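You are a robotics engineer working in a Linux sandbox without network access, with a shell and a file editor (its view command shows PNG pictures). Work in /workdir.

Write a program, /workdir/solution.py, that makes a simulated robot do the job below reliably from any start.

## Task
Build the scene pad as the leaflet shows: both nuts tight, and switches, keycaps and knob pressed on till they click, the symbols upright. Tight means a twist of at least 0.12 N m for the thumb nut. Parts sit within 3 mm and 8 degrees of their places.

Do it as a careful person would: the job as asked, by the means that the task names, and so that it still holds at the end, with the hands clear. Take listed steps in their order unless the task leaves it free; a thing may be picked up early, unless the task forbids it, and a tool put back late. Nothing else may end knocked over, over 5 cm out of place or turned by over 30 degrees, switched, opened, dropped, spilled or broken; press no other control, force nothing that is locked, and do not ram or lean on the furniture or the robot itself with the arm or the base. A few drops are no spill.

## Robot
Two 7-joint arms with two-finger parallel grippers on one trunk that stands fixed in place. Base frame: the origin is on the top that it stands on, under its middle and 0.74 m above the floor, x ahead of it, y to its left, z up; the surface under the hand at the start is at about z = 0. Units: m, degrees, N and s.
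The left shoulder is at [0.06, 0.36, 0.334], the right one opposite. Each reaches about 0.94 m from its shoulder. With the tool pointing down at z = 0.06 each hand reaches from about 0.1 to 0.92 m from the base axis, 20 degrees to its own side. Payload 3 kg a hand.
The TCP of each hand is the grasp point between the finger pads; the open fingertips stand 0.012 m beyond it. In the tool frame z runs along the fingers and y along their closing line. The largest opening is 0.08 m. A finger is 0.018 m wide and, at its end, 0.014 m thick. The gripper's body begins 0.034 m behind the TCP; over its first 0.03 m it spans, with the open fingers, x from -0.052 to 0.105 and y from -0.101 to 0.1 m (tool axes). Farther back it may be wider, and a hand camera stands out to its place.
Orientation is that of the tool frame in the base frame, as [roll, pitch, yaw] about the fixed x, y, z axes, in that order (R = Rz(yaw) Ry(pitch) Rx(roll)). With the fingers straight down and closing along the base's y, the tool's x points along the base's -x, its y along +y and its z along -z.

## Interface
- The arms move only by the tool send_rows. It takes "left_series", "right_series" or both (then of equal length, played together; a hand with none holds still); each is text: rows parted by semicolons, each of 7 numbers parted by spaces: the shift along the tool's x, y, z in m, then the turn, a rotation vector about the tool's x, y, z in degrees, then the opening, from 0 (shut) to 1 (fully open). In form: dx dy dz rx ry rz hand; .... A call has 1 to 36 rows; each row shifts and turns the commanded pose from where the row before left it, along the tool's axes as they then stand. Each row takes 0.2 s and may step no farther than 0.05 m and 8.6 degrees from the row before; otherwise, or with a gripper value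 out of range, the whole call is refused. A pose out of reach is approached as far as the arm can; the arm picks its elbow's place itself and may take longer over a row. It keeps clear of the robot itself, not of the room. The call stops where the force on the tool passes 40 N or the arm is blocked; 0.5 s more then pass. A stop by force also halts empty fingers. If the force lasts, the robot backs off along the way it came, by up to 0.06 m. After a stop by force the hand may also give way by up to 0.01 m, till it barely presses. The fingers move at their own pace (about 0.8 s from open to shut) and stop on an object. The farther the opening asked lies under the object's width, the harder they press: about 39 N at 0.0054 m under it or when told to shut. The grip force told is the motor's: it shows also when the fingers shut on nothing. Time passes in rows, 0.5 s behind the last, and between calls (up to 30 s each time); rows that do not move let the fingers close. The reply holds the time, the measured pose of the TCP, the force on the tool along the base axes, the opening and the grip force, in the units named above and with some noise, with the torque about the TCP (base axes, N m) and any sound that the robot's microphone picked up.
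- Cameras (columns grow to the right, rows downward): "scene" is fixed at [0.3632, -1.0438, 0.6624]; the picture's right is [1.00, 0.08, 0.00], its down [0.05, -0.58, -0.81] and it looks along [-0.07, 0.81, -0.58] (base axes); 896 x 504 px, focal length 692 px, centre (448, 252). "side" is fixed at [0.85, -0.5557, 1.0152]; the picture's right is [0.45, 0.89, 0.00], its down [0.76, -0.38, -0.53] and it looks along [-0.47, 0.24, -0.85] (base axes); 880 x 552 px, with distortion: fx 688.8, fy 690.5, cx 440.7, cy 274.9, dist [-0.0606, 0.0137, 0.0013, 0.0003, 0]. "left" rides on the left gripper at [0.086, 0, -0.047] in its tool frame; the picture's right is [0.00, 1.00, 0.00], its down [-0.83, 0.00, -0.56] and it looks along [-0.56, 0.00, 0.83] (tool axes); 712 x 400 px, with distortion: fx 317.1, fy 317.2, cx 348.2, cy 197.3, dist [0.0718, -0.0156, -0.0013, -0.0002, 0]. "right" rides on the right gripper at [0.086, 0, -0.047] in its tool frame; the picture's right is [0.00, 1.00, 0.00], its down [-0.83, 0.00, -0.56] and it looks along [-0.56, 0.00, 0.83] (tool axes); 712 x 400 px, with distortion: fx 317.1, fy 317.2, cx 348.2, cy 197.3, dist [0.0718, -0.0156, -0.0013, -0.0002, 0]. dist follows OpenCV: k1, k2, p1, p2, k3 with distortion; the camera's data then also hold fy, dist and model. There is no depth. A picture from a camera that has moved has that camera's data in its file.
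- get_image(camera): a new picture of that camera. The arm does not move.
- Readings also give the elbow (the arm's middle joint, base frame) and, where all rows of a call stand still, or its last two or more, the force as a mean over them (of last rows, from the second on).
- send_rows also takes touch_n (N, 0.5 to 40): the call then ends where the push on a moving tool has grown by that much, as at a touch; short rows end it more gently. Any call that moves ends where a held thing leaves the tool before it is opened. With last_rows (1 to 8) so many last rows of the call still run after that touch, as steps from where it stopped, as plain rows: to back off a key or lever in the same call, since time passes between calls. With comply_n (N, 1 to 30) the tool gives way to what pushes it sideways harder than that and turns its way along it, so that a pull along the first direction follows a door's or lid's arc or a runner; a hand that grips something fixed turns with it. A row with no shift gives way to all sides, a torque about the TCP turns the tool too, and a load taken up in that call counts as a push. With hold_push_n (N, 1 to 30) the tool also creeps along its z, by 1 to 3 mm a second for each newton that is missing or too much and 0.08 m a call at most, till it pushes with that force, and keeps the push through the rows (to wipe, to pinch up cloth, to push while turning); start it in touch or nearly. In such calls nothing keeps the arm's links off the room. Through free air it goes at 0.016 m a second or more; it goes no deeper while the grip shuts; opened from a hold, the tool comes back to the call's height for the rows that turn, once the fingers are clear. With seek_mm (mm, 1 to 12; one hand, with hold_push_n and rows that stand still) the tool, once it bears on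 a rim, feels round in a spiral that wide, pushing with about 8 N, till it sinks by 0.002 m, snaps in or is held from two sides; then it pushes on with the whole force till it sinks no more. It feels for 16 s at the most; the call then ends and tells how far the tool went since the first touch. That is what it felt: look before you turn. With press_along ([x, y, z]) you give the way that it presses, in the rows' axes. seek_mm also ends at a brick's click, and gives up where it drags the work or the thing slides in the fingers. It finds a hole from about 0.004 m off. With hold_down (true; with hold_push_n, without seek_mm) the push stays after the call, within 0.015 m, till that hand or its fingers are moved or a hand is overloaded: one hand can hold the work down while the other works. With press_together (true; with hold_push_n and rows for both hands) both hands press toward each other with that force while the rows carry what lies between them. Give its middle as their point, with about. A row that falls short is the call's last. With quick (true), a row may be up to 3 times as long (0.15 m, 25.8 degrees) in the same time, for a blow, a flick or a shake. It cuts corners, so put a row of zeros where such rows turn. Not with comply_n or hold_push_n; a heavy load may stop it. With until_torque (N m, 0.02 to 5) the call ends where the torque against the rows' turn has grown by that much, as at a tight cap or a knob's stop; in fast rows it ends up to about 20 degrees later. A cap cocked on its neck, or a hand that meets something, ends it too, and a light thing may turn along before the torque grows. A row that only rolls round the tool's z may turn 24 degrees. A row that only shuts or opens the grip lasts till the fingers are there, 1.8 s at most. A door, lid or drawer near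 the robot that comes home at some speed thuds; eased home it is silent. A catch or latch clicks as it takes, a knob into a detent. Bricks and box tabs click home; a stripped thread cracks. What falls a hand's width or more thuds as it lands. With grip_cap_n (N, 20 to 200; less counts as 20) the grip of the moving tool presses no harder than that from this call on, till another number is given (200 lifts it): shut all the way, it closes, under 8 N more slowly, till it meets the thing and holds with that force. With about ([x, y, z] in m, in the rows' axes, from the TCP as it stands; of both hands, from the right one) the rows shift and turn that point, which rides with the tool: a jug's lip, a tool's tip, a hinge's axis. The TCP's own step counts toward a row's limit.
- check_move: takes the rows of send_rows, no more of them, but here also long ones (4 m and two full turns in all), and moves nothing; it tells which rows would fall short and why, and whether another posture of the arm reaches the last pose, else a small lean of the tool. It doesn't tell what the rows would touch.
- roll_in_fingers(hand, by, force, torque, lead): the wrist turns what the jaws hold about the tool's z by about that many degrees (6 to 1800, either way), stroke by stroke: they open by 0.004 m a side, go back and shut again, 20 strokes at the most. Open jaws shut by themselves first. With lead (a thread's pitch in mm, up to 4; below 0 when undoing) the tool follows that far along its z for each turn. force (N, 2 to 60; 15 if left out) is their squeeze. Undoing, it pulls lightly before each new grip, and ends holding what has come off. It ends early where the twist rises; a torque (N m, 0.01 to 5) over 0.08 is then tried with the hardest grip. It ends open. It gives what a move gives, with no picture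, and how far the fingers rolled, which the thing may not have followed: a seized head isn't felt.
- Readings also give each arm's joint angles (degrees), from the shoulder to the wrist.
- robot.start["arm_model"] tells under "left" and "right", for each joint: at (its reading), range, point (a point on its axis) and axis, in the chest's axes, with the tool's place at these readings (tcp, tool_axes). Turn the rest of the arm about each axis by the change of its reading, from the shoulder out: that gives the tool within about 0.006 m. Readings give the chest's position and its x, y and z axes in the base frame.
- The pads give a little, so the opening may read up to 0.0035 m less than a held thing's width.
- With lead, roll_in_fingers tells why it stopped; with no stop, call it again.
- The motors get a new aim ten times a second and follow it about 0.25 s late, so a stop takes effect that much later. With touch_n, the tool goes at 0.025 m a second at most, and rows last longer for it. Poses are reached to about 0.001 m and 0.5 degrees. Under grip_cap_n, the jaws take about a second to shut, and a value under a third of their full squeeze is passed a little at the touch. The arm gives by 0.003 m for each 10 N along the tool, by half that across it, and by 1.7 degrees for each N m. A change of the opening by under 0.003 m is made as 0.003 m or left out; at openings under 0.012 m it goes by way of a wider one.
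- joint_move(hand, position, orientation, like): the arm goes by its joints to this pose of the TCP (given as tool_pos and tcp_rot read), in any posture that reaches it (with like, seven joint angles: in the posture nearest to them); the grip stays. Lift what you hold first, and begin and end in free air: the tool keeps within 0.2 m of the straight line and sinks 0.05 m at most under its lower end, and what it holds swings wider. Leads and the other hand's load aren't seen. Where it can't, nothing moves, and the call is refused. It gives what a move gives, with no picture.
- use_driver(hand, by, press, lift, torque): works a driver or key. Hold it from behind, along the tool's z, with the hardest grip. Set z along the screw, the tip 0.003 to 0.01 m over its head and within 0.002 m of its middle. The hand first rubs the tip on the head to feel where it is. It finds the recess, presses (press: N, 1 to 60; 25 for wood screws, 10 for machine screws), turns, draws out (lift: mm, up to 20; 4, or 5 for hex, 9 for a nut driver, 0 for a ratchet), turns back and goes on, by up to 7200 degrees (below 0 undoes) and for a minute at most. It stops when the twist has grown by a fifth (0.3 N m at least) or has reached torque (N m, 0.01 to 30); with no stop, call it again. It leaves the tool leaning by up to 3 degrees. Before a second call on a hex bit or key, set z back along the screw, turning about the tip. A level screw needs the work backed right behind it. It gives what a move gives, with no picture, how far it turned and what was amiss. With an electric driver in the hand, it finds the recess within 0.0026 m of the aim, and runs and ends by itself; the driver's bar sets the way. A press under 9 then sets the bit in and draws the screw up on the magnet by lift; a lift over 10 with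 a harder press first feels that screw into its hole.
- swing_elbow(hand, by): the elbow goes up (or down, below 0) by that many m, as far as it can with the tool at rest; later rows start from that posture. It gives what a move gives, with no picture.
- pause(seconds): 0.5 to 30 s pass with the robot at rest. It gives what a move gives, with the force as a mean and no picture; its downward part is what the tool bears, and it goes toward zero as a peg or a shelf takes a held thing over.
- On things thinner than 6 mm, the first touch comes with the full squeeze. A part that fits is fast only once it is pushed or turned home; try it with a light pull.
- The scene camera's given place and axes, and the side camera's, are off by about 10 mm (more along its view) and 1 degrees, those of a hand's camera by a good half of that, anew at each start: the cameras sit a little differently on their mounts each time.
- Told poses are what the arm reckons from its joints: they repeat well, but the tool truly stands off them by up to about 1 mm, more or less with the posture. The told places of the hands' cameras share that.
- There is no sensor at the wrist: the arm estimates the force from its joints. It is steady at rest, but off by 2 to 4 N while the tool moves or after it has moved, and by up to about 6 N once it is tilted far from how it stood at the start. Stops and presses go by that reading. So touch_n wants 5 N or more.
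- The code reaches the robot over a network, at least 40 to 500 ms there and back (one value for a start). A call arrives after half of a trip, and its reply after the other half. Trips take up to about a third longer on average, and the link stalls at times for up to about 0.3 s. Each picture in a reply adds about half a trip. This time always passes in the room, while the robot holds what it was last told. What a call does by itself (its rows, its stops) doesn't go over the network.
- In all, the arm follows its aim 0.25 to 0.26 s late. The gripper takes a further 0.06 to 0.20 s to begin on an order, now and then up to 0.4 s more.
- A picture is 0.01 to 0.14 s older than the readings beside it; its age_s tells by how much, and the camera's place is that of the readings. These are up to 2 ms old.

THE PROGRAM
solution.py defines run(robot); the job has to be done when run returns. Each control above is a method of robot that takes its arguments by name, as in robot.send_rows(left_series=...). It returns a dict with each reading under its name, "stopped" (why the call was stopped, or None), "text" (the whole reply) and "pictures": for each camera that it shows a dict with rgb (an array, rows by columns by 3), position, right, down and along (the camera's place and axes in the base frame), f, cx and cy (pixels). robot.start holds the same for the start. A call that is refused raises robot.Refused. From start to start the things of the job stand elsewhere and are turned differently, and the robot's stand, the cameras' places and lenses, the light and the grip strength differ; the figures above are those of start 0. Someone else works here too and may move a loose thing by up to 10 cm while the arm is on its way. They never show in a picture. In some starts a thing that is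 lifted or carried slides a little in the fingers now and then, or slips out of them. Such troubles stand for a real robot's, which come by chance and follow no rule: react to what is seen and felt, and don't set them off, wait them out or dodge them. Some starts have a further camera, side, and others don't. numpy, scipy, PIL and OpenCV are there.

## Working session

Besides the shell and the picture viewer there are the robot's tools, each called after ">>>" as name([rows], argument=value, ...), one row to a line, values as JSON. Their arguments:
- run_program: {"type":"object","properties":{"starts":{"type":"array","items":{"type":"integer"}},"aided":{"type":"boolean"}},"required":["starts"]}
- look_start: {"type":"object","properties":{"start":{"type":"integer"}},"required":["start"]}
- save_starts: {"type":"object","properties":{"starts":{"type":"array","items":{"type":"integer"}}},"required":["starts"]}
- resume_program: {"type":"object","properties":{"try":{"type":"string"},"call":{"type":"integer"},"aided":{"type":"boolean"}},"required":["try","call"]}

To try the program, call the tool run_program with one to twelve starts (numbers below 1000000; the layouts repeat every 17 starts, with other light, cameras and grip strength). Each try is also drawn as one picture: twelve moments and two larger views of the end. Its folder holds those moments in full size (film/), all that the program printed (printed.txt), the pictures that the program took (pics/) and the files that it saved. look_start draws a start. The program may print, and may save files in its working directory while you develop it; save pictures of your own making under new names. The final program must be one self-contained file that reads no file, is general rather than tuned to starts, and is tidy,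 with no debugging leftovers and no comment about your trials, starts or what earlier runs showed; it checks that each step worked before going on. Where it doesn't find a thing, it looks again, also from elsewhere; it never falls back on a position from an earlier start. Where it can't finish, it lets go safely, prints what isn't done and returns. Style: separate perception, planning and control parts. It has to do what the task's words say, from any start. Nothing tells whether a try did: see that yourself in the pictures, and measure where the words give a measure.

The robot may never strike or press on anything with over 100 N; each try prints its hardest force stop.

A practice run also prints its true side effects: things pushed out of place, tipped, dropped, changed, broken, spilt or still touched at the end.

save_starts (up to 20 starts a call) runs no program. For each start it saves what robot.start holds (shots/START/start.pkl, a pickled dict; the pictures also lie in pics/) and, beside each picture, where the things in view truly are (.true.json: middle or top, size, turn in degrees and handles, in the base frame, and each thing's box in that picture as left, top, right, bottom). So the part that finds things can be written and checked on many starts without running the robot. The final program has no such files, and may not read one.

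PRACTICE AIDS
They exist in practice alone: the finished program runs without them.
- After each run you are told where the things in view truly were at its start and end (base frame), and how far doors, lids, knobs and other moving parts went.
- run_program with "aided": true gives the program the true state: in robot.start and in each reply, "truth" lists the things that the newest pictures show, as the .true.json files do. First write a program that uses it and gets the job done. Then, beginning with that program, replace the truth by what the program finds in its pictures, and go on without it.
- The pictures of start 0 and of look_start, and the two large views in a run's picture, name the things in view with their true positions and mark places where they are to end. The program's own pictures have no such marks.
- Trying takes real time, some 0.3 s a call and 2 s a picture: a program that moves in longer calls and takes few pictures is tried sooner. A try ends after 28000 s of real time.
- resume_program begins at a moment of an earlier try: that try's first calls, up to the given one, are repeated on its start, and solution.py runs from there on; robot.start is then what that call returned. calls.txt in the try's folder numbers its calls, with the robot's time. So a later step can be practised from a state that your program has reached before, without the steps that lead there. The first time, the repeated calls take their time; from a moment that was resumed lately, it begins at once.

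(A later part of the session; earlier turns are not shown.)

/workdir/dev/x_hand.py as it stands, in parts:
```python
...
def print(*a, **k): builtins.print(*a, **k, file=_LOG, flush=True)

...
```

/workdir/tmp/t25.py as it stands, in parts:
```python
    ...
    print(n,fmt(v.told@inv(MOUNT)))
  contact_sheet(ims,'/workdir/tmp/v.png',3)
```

>>> run_program(starts=[134,135,140,142,145])

```text
start 134: the program ran to its end; ended at 2181 s after 1247 calls; force stops 0; side effects: none; picture: runs/054_start134/film.png
truly, at the start (base frame, m): scene pad board middle [0.316, 0.431, 0.017], turned -166.0 degrees; switch plate middle [0.458, 0.341, 0.015], turned -166.0 degrees; thumb nut middle [0.06, 0.235, 0.006], turned 98.0 degrees; thumb nut middle [0.129, 0.151, 0.006], turned -57.0 degrees; key switch middle [0.305, -0.093, 0.008], turned 131.0 degrees; key switch middle [0.082, 0.1, 0.008], turned -129.0 degrees; key switch middle [0.264, -0.118, 0.008], turned -96.0 degrees; key switch middle [0.18, 0.025, 0.008], turned -58.0 degrees; key switch middle [0.425, 0.193, 0.008], turned 131.0 degrees; key switch middle [0.224, 0.244, 0.008], turned 162.0 degrees; record keycap middle [0.146, -0.037, 0.005], turned 165.0 degrees; play keycap middle [0.02, 0.111, 0.005], turned 145.0 degrees; pause keycap middle [0.393, 0.125, 0.005], turned 86.0 degrees; stop keycap middle [0.231, 0.318, 0.005], turned -21.0 degrees; plus keycap middle [0.128, 0.081, 0.005], turned -15.0 degrees; minus keycap middle [0.097, 0.007, 0.005], turned -151.0 degrees
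truly, at the end (base frame, m): scene pad board middle [0.313, 0.205, 0.024], turned -138.0 degrees; switch plate middle [0.313, 0.204, 0.018], turned -138.0 degrees; thumb nut middle [0.269, 0.148, 0.026], turned 134.0 degrees; thumb nut middle [0.373, 0.242, 0.026], turned -86.0 degrees; key switch middle [0.32, 0.187, 0.023], turned 132.0 degrees; key switch middle [0.315, 0.229, 0.023], turned 42.0 degrees; key switch middle [0.297, 0.213, 0.023], turned -48.0 degrees; key switch middle [0.333, 0.245, 0.023], turned -48.0 degrees; key switch middle [0.338, 0.203, 0.023], turned 132.0 degrees; key switch middle [0.356, 0.219, 0.023], turned 42.0 degrees; record keycap middle [0.356, 0.219, 0.032], turned 42.0 degrees; play keycap middle [0.338, 0.203, 0.032], turned -138.0 degrees; pause keycap middle [0.32, 0.187, 0.032], turned -138.0 degrees; stop keycap middle [0.333, 0.245, 0.032], turned -138.0 degrees; plus keycap middle [0.315, 0.229, 0.032], turned -48.0 degrees; minus keycap middle [0.297, 0.213, 0.032], turned 42.0 degrees
Trying another way, as the right hand can't get at the nut this way.
Trying another way, as the right hand can't get at the nut this way.
Setback: the pad wasn't where it had been.
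Setback: the play slipped out of the fingers.
Setback: the stop slipped out of the fingers.
The scene pad is built.

start 135: the program ran to its end; ended at 2237 s after 1220 calls; force stops 1, the hardest at 40 N; side effects: none; picture: runs/054_start135/film.png
truly, at the start (base frame, m): scene pad board middle [0.35, -0.05, 0.012], turned -91.0 degrees; switch plate middle [0.23, -0.019, 0.015], turned -109.0 degrees; thumb nut middle [0.096, -0.162, 0.006], turned 121.0 degrees; thumb nut middle [0.094, -0.215, 0.006], turned -49.0 degrees; key switch middle [0.352, -0.352, 0.008], turned 42.0 degrees; key switch middle [0.268, -0.504, 0.008], turned -152.0 degrees; key switch middle [0.151, -0.22, 0.008], turned -169.0 degrees; key switch middle [0.346, -0.264, 0.008], turned 170.0 degrees; key switch middle [0.185, -0.226, 0.008], turned -85.0 degrees; record keycap middle [0.144, -0.265, 0.005], turned -50.0 degrees; play keycap middle [0.368, -0.471, 0.005], turned 19.0 degrees; pause keycap middle [0.443, -0.259, 0.005], turned 15.0 degrees; stop keycap middle [0.203, -0.349, 0.005], turned 10.0 degrees; minus keycap middle [0.448, -0.163, 0.005], turned 128.0 degrees; volume knob middle [0.417, -0.532, 0.008], turned -13.0 degrees; leaflet middle [0.609, -0.303, 0.133], turned -86.0 degrees
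truly, at the end (base frame, m): scene pad board middle [0.277, -0.244, 0.024], turned -92.0 degrees; switch plate middle [0.277, -0.244, 0.018], turned -92.0 degrees; thumb nut middle [0.286, -0.314, 0.026], turned 102.0 degrees; thumb nut middle [0.292, -0.174, 0.026], turned -67.0 degrees; key switch middle [0.295, -0.227, 0.023], turned -2.0 degrees; key switch middle [0.294, -0.251, 0.023], turned -92.0 degrees; key switch middle [0.261, -0.202, 0.023], turned 178.0 degrees; key switch middle [0.259, -0.249, 0.023], turned 178.0 degrees; key switch middle [0.296, -0.203, 0.023], turned -92.0 degrees; key switch middle [0.26, -0.225, 0.023], turned -2.0 degrees; record keycap middle [0.296, -0.203, 0.032], turned -93.0 degrees; play keycap middle [0.295, -0.227, 0.032], turned -93.0 degrees; pause keycap middle [0.294, -0.251, 0.032], turned -93.0 degrees; stop keycap middle [0.261, -0.202, 0.032], turned 178.0 degrees; plus keycap middle [0.26, -0.225, 0.032], turned -2.0 degrees; minus keycap middle [0.259, -0.249, 0.032], turned 88.0 degrees
The scene pad is built.

start 140: the program ran to its end; ended at 2725 s after 1595 calls; force stops 1, the hardest at 40 N; side effects: none; picture: runs/054_start140/film.png
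truly, at the start (base frame, m): scene pad board middle [0.292, 0.008, 0.022], turned -99.0 degrees; switch plate middle [0.382, -0.007, 0.015], turned -99.0 degrees; thumb nut middle [0.193, -0.426, 0.006], turned -6.0 degrees; thumb nut middle [0.431, -0.505, 0.006], turned 161.0 degrees; key switch middle [0.347, -0.313, 0.008], turned 127.0 degrees; key switch middle [0.32, -0.452, 0.008], turned 169.0 degrees; key switch middle [0.366, -0.275, 0.008], turned -6.0 degrees; key switch middle [0.292, -0.412, 0.008], turned 111.0 degrees; key switch middle [0.427, -0.449, 0.008], turned -61.0 degrees; key switch middle [0.122, -0.575, 0.008], turned -152.0 degrees; record keycap middle [0.239, -0.386, 0.005], turned -61.0 degrees; play keycap middle [0.377, -0.475, 0.005], turned -75.0 degrees; pause keycap middle [0.395, -0.167, 0.005], turned -96.0 degrees; stop keycap middle [0.369, -0.382, 0.005], turned -124.0 degrees; plus keycap middle [0.157, -0.202, 0.005], turned -101.0 degrees; minus keycap middle [0.293, -0.53, 0.005], turned 35.0 degrees
truly, at the end (base frame, m): scene pad board middle [0.275, -0.253, 0.024], turned -91.0 degrees; switch plate middle [0.275, -0.253, 0.018], turned -91.0 degrees; thumb nut middle [0.288, -0.182, 0.026], turned -7.0 degrees; thumb nut middle [0.285, -0.322, 0.026], turned -161.0 degrees; key switch middle [0.293, -0.235, 0.023], turned -1.0 degrees; key switch middle [0.258, -0.234, 0.023], turned 179.0 degrees; key switch middle [0.292, -0.259, 0.023], turned 89.0 degrees; key switch middle [0.257, -0.258, 0.023], turned -91.0 degrees; key switch middle [0.259, -0.21, 0.023], turned -1.0 degrees; record keycap middle [0.294, -0.211, 0.032], turned 178.0 degrees; play keycap middle [0.293, -0.235, 0.032], turned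 -92.0 degrees; pause keycap middle [0.292, -0.259, 0.032], turned 89.0 degrees; stop keycap middle [0.259, -0.21, 0.032], turned -91.0 degrees; plus keycap middle [0.258, -0.234, 0.032], turned -91.0 degrees; minus keycap middle [0.257, -0.258, 0.032], turned 89.0 degrees; volume knob middle [0.274, -0.291, 0.035], turned -109.0 degrees
Setback: the nut slipped out of the fingers.
Setback: the switch slipped out of the fingers.
Setback: the pause slipped out of the fingers.
Setback: the minus slipped out of the fingers.
Setback: the minus slipped out of the fingers.
Setback: the minus slipped out of the fingers.
Setback: the minus slipped out of the fingers.
The scene pad is built.

start 142: the program ran to its end; ended at 2712 s after 1332 calls; force stops 0; side effects: none; picture: runs/054_start142/film.png
truly, at the start (base frame, m): scene pad board middle [0.13, -0.166, 0.012], turned -98.0 degrees; switch plate middle [0.322, 0.006, 0.015], turned -92.0 degrees; thumb nut middle [0.347, -0.54, 0.006], turned -35.0 degrees; thumb nut middle [0.403, 0.05, 0.006], turned -98.0 degrees; key switch middle [0.094, -0.468, 0.008], turned 42.0 degrees; key switch middle [0.376, -0.432, 0.008], turned -113.0 degrees; key switch middle [0.306, -0.518, 0.008], turned -14.0 degrees; key switch middle [0.203, -0.414, 0.008], turned -42.0 degrees; key switch middle [0.402, -0.535, 0.008], turned -12.0 degrees; key switch middle [0.456, -0.507, 0.008], turned 111.0 degrees; record keycap middle [0.24, -0.543, 0.005], turned -154.0 degrees; play keycap middle [0.158, -0.588, 0.005], turned -101.0 degrees; pause keycap middle [0.331, -0.408, 0.005], turned 27.0 degrees; stop keycap middle [0.205, -0.148, 0.005], turned -59.0 degrees; plus keycap middle [0.186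, -0.295, 0.005], turned 105.0 degrees; minus keycap middle [0.272, -0.418, 0.005], turned 103.0 degrees
truly, at the end (base frame, m): scene pad board middle [0.274, -0.251, 0.024], turned -91.0 degrees; switch plate middle [0.274, -0.252, 0.018], turned -91.0 degrees; thumb nut middle [0.288, -0.182, 0.026], turned 33.0 degrees; thumb nut middle [0.285, -0.322, 0.026], turned -149.0 degrees; key switch middle [0.292, -0.235, 0.023], turned -91.0 degrees; key switch middle [0.292, -0.259, 0.023], turned -1.0 degrees; key switch middle [0.257, -0.21, 0.023], turned 89.0 degrees; key switch middle [0.292, -0.211, 0.023], turned 89.0 degrees; key switch middle [0.257, -0.258, 0.023], turned 179.0 degrees; key switch middle [0.257, -0.234, 0.023], turned 89.0 degrees; record keycap middle [0.292, -0.211, 0.032], turned -91.0 degrees; play keycap middle [0.292, -0.235, 0.032], turned -90.0 degrees; pause keycap middle [0.292, -0.259, 0.032], turned -91.0 degrees; stop keycap middle [0.257, -0.21, 0.032], turned -92.0 degrees; plus keycap middle [0.257, -0.234, 0.032], turned 89.0 degrees; minus keycap middle [0.257, -0.258, 0.032], turned 91.0 degrees
Setback: the switch slipped out of the fingers.
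Trying another way, as the left hand can't get at the plus this way.
Setback: a part lies out of reach.
Setback: a part lies out of reach.
Setback: a part lies out of reach.
The scene pad is built.

start 145: the program ran to its end; ended at 1725 s after 1000 calls; force stops 0; side effects: none; picture: runs/054_start145/film.png
truly, at the start (base frame, m): scene pad board middle [0.07, 0.146, 0.012], turned 97.0 degrees; switch plate middle [0.363, 0.225, 0.015], turned -72.0 degrees; thumb nut middle [0.256, -0.164, 0.006], turned -44.0 degrees; thumb nut middle [0.165, -0.189, 0.006], turned -163.0 degrees; key switch middle [0.057, -0.205, 0.008], turned -146.0 degrees; key switch middle [0.301, -0.175, 0.008], turned 133.0 degrees; key switch middle [0.371, -0.14, 0.008], turned 27.0 degrees; key switch middle [0.131, -0.264, 0.008], turned -165.0 degrees; key switch middle [0.373, -0.102, 0.008], turned -18.0 degrees; key switch middle [0.368, 0.063, 0.008], turned 97.0 degrees; record keycap middle [0.114, -0.041, 0.005], turned -157.0 degrees; play keycap middle [0.399, -0.204, 0.005], turned -105.0 degrees; pause keycap middle [0.268, -0.24, 0.005], turned -145.0 degrees; stop keycap middle [0.143, -0.001, 0.005], turned 0.0 degrees; plus keycap middle [0.087, -0.082, 0.005], turned 142.0 degrees; minus keycap middle [0.251, -0.401, 0.005], turned 71.0 degrees
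truly, at the end (base frame, m): scene pad board middle [0.227, 0.0, 0.024], turned -93.0 degrees; switch plate middle [0.226, 0.0, 0.018], turned -93.0 degrees; thumb nut middle [0.242, 0.069, 0.026], turned -32.0 degrees; thumb nut middle [0.234, -0.071, 0.026], turned 143.0 degrees; key switch middle [0.21, 0.019, 0.023], turned -93.0 degrees; key switch middle [0.245, 0.017, 0.023], turned 87.0 degrees; key switch middle [0.211, 0.043, 0.023], turned -3.0 degrees; key switch middle [0.208, -0.005, 0.023], turned 177.0 degrees; key switch middle [0.243, -0.007, 0.023], turned -3.0 degrees; key switch middle [0.246, 0.041, 0.023], turned -3.0 degrees; record keycap middle [0.246, 0.041, 0.032], turned 177.0 degrees; play keycap middle [0.245, 0.017, 0.032], turned -93.0 degrees; pause keycap middle [0.243, -0.007, 0.032], turned -94.0 degrees; stop keycap middle [0.211, 0.043, 0.032], turned 87.0 degrees; plus keycap middle [0.21, 0.019, 0.032], turned -94.0 degrees; minus keycap middle [0.208, -0.005, 0.032], turned 87.0 degrees
Trying another way, as the left hand can't get at the switch this way.
Trying another way, as the left hand can't get at the switch this way.
Trying another way, as the left hand can't get at the switch this way.
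Trying another way, as the left hand can't get at the minus this way.
Trying another way, as the left hand can't get at the minus this way.
The scene pad is built.
```

```bash
cd /workdir; cmp solution.py tmp/clean_C.py && echo same; ls runs/054_start*/film | head -40
```

```text
same
runs/054_start134/film:
00_0s.png
01_55s.png
02_108s.png
03_160s.png
04_251s.png
05_447s.png
06_745s.png
07_1031s.png
08_1268s.png
09_1483s.png
10_1823s.png
11_2181s.png

runs/054_start135/film:
00_0s.png
01_51s.png
02_101s.png
03_165s.png
04_258s.png
05_443s.png
06_830s.png
07_1025s.png
08_1262s.png
09_1555s.png
10_1912s.png
11_2237s.png

runs/054_start140/film:
00_0s.png
01_53s.png
02_127s.png
03_203s.png
04_320s.png
05_699s.png
06_901s.png
07_1237s.png
08_1523s.png
09_1875s.png
10_2562s.png
```

View /workdir/runs/054_start134/film.png

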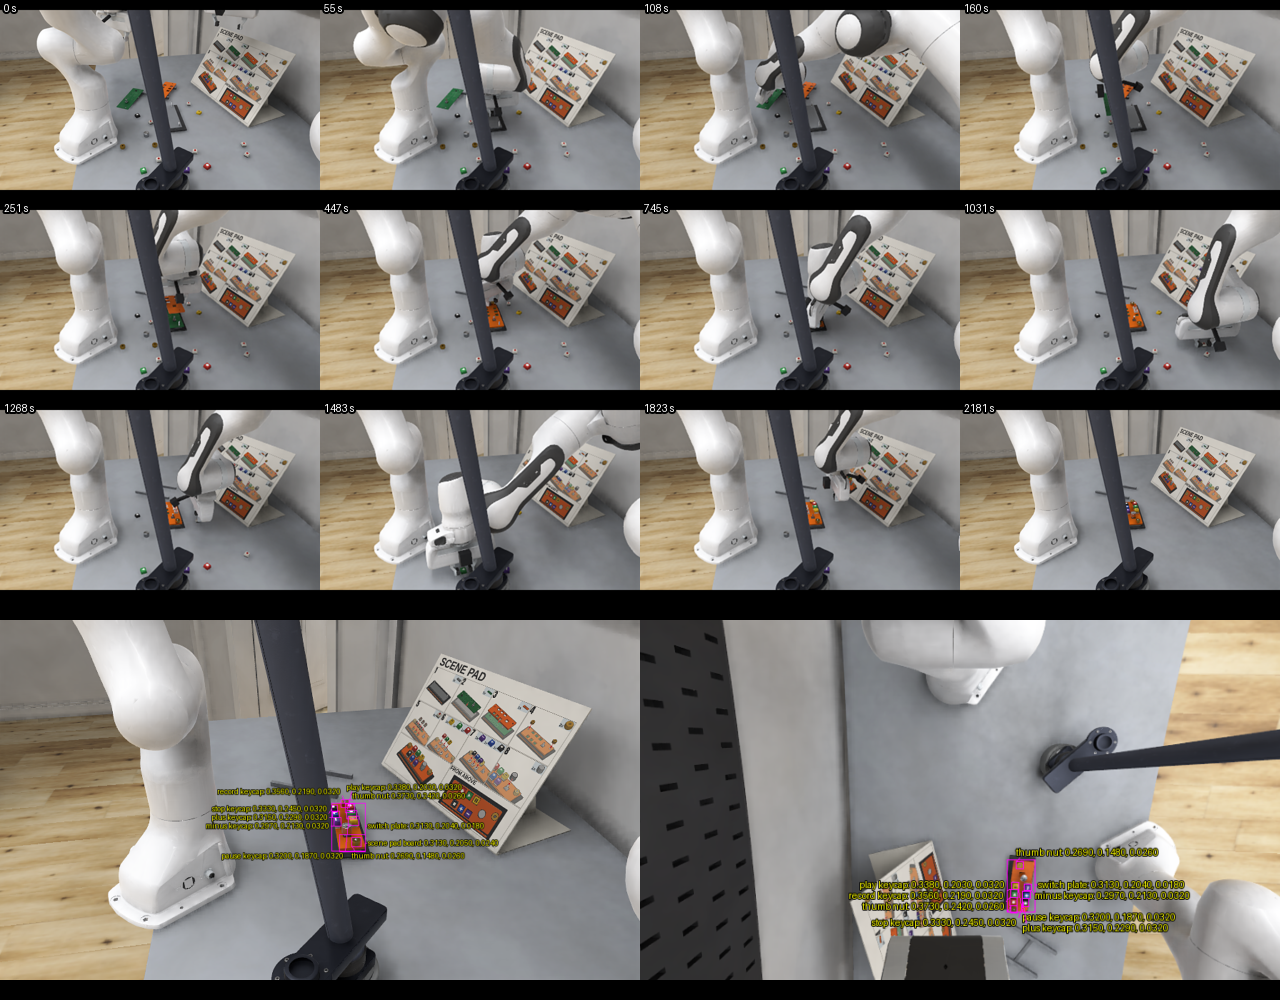

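```bash
cd /workdir; for d in runs/054_start*; do echo $d; stat -c '%y %n' $d/solution.py $d/printed.txt $d/film.png $d/calls.txt | cut -c12-19,36-; ls -t --time-style=full-iso -l $d/pics | sed -n '2p;$p' | awk '{print $7,$9}'; done; stat -c '%y' tmp/clean_C.py; uptime; df -h /workdir | tail -1
```

```text
runs/054_start134
01:26:12 runs/054_start134/solution.py
03:25:21 runs/054_start134/printed.txt
00:00:00 runs/054_start134/film.png
00:00:00 runs/054_start134/calls.txt
00:00:00.000000000 000_left.json
00:00:00.000000000 989_right.png
runs/054_start135
01:26:12 runs/054_start135/solution.py
03:19:42 runs/054_start135/printed.txt
00:00:00 runs/054_start135/film.png
00:00:00 runs/054_start135/calls.txt
00:00:00.000000000 000_left.json
00:00:00.000000000 995_left.png
runs/054_start140
01:26:09 runs/054_start140/solution.py
03:40:52 runs/054_start140/printed.txt
00:00:00 runs/054_start140/film.png
00:00:00 runs/054_start140/calls.txt
00:00:00.000000000 000_left.json
00:00:00.000000000 996_left.png
runs/054_start142
01:26:12 runs/054_start142/solution.py
03:40:32 runs/054_start142/printed.txt
00:00:00 runs/054_start142/film.png
00:00:00 runs/054_start142/calls.txt
00:00:00.000000000 000_left.json
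00:00:00.000000000 993_left.png
runs/054_start145
01:26:35 runs/054_start145/solution.py
02:59:00 runs/054_start145/printed.txt
00:00:00 runs/054_start145/film.png
00:00:00 runs/054_start145/calls.txt
00:00:00.000000000 000_left.json
00:00:00.000000000 999_left.png
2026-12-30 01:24:47.671954368 +0000
 04:07:03 up 1 day,  1:43,  0 users,  load average: 0.00, 0.00, 0.00
/dev/vda        252G   14G   68G  17% /
```

```bash
cd /workdir; cat > tmp/t29.py <<'E'
import glob,json,cv2,numpy as np
runs={'053_start128':None,'053_start130':None,'053_start131':None,'053_start132':None,'053_start133':None,'054_start134':None,'054_start135':None,'054_start140':None,'054_start142':None,'054_start145':None}
tiles=[]
for r in runs:
    last=sorted(glob.glob(f'runs/{r}/film/*.png'))[-1]
    im=cv2.imread(last); film=cv2.imread(f'runs/{r}/film.png')
    row=[]
    for k,big in enumerate((film[620:980,:640],film[620:980,640:])):
        m=(big[...,0]>200)&(big[...,2]>200)&(big[...,1]<70)
        if not m.any(): row.append(np.zeros((240,240,3),np.uint8)); continue
        y,x=np.nonzero(m); cx,cy=(x.min()+x.max())/2,(y.min()+y.max())/2
        if k==0:
            s=im.shape[1]/640; c=cv2.getRectSubPix(im,(int(80*s),int(80*s)),(cx*s,cy*s))
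        else: c=cv2.getRectSubPix(big,(80,80),(cx,cy))
        row.append(cv2.resize(c,(240,240),interpolation=cv2.INTER_CUBIC))
    t=np.hstack(row); cv2.putText(t,r[4:],(4,16),0,0.55,(0,255,255),2); tiles.append(t); print(r,last,im.shape)
tiles+= [np.zeros_like(tiles[0])]*2
cv2.imwrite('tmp/v.png',np.vstack([np.hstack(tiles[i:i+3]) for i in range(0,12,3)]))
E
python tmp/t29.py; for r in 053_start13{0,2,3} 054_start{134,135,142,145}; do echo "== $r"; tail -n 1 runs/$r/printed.txt | cut -c1-100; done; grep -c slipped runs/053_start1{28,30,31,32,33,34}/printed.txt runs/054_start*/printed.txt
```

```text
053_start128 runs/053_start128/film/11_2389s.png (400, 640, 3)
053_start130 runs/053_start130/film/11_2302s.png (400, 640, 3)
053_start131 runs/053_start131/film/11_2118s.png (400, 640, 3)
053_start132 runs/053_start132/film/11_2113s.png (400, 640, 3)
053_start133 runs/053_start133/film/11_1926s.png (400, 640, 3)
054_start134 runs/054_start134/film/11_2181s.png (400, 640, 3)
054_start135 runs/054_start135/film/11_2237s.png (400, 640, 3)
054_start140 runs/054_start140/film/11_2725s.png (400, 640, 3)
054_start142 runs/054_start142/film/11_2712s.png (400, 640, 3)
054_start145 runs/054_start145/film/11_1725s.png (400, 640, 3)
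== 053_start130
The scene pad is built.
== 053_start132
The scene pad is built.
== 053_start133
The scene pad is built.
== 054_start134
The scene pad is built.
== 054_start135
The scene pad is built.
== 054_start142
The scene pad is built.
== 054_start145
The scene pad is built.
runs/053_start128/printed.txt:0
runs/053_start130/printed.txt:2
runs/053_start131/printed.txt:0
runs/053_start132/printed.txt:1
runs/053_start133/printed.txt:0
runs/053_start134/printed.txt:6
runs/054_start134/printed.txt:2
runs/054_start135/printed.txt:0
runs/054_start140/printed.txt:7
runs/054_start142/printed.txt:1
runs/054_start145/printed.txt:0
```

View /workdir/tmp/v.png

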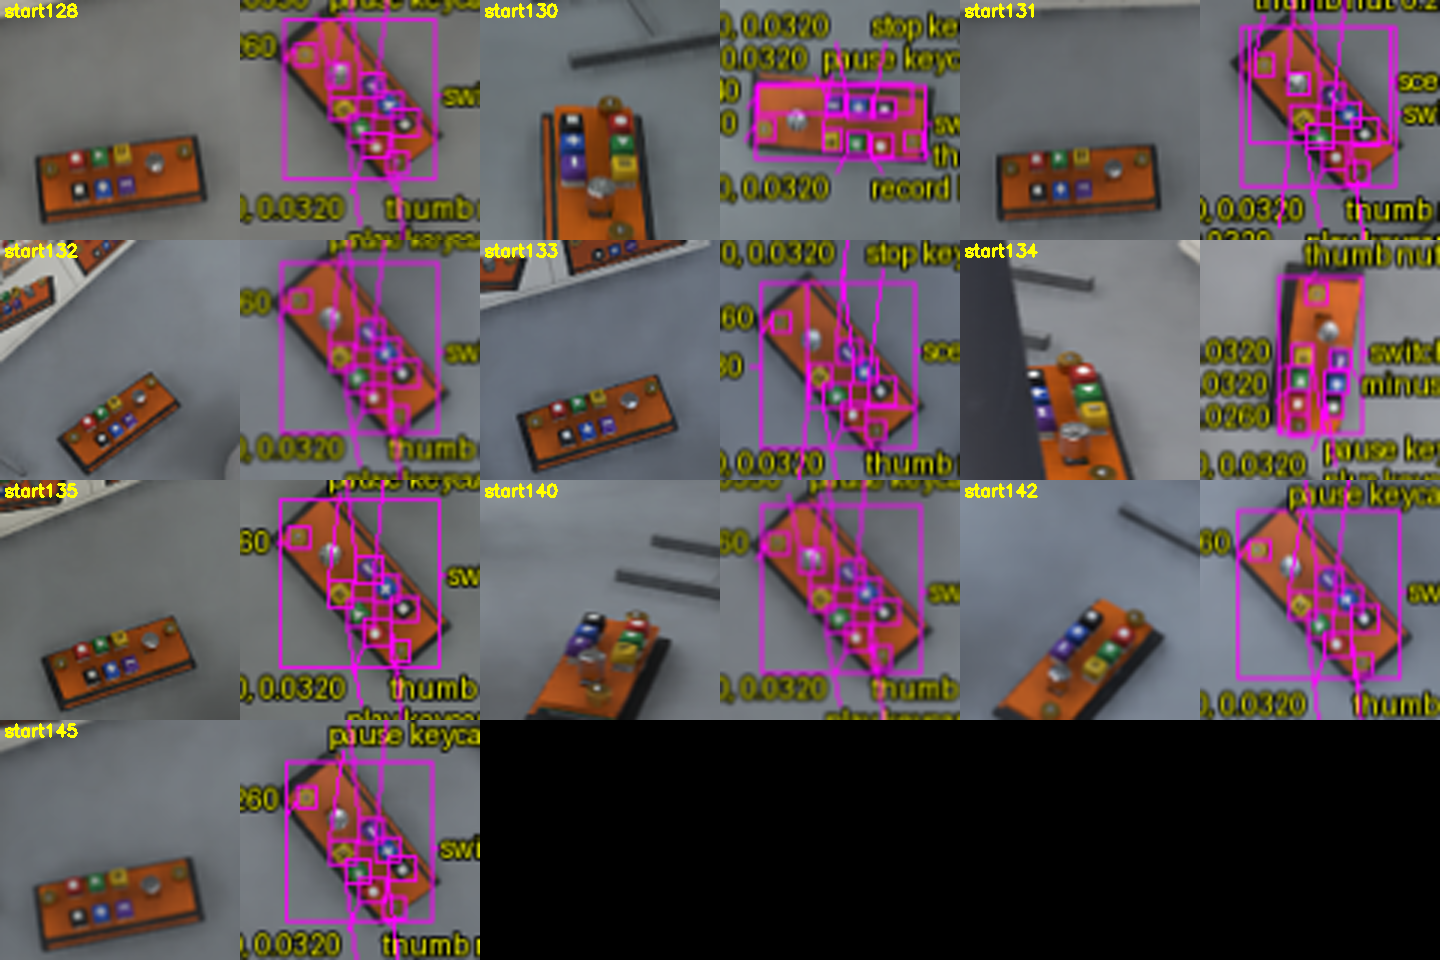

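```bash
cd /workdir; cmp solution.py runs/054_start145/solution.py && echo "same as last run"; grep -nE "open\(|pickle|truth|imwrite|np\.(load|save)|TODO|debug" solution.py; grep -n "print(" solution.py
```

```text
same as last run
886:        self.unseen = cells[self.in_the_open(cells, 0.025)]
888:    def in_the_open(self, places, margin):
908:        fresh = [blob for blob in blobs(view) if self.in_the_open(blob.place, 0) and not self._is_rail(blob)]
2296:            print(f"Trying another way, as {setback}.")
2519:                print(f"Setback: {setback}.")
2543:        print(f"Not done: {', '.join(missing)}." if missing else "The scene pad is built.")
2551:        print(f"Giving up: {setback}.")
```

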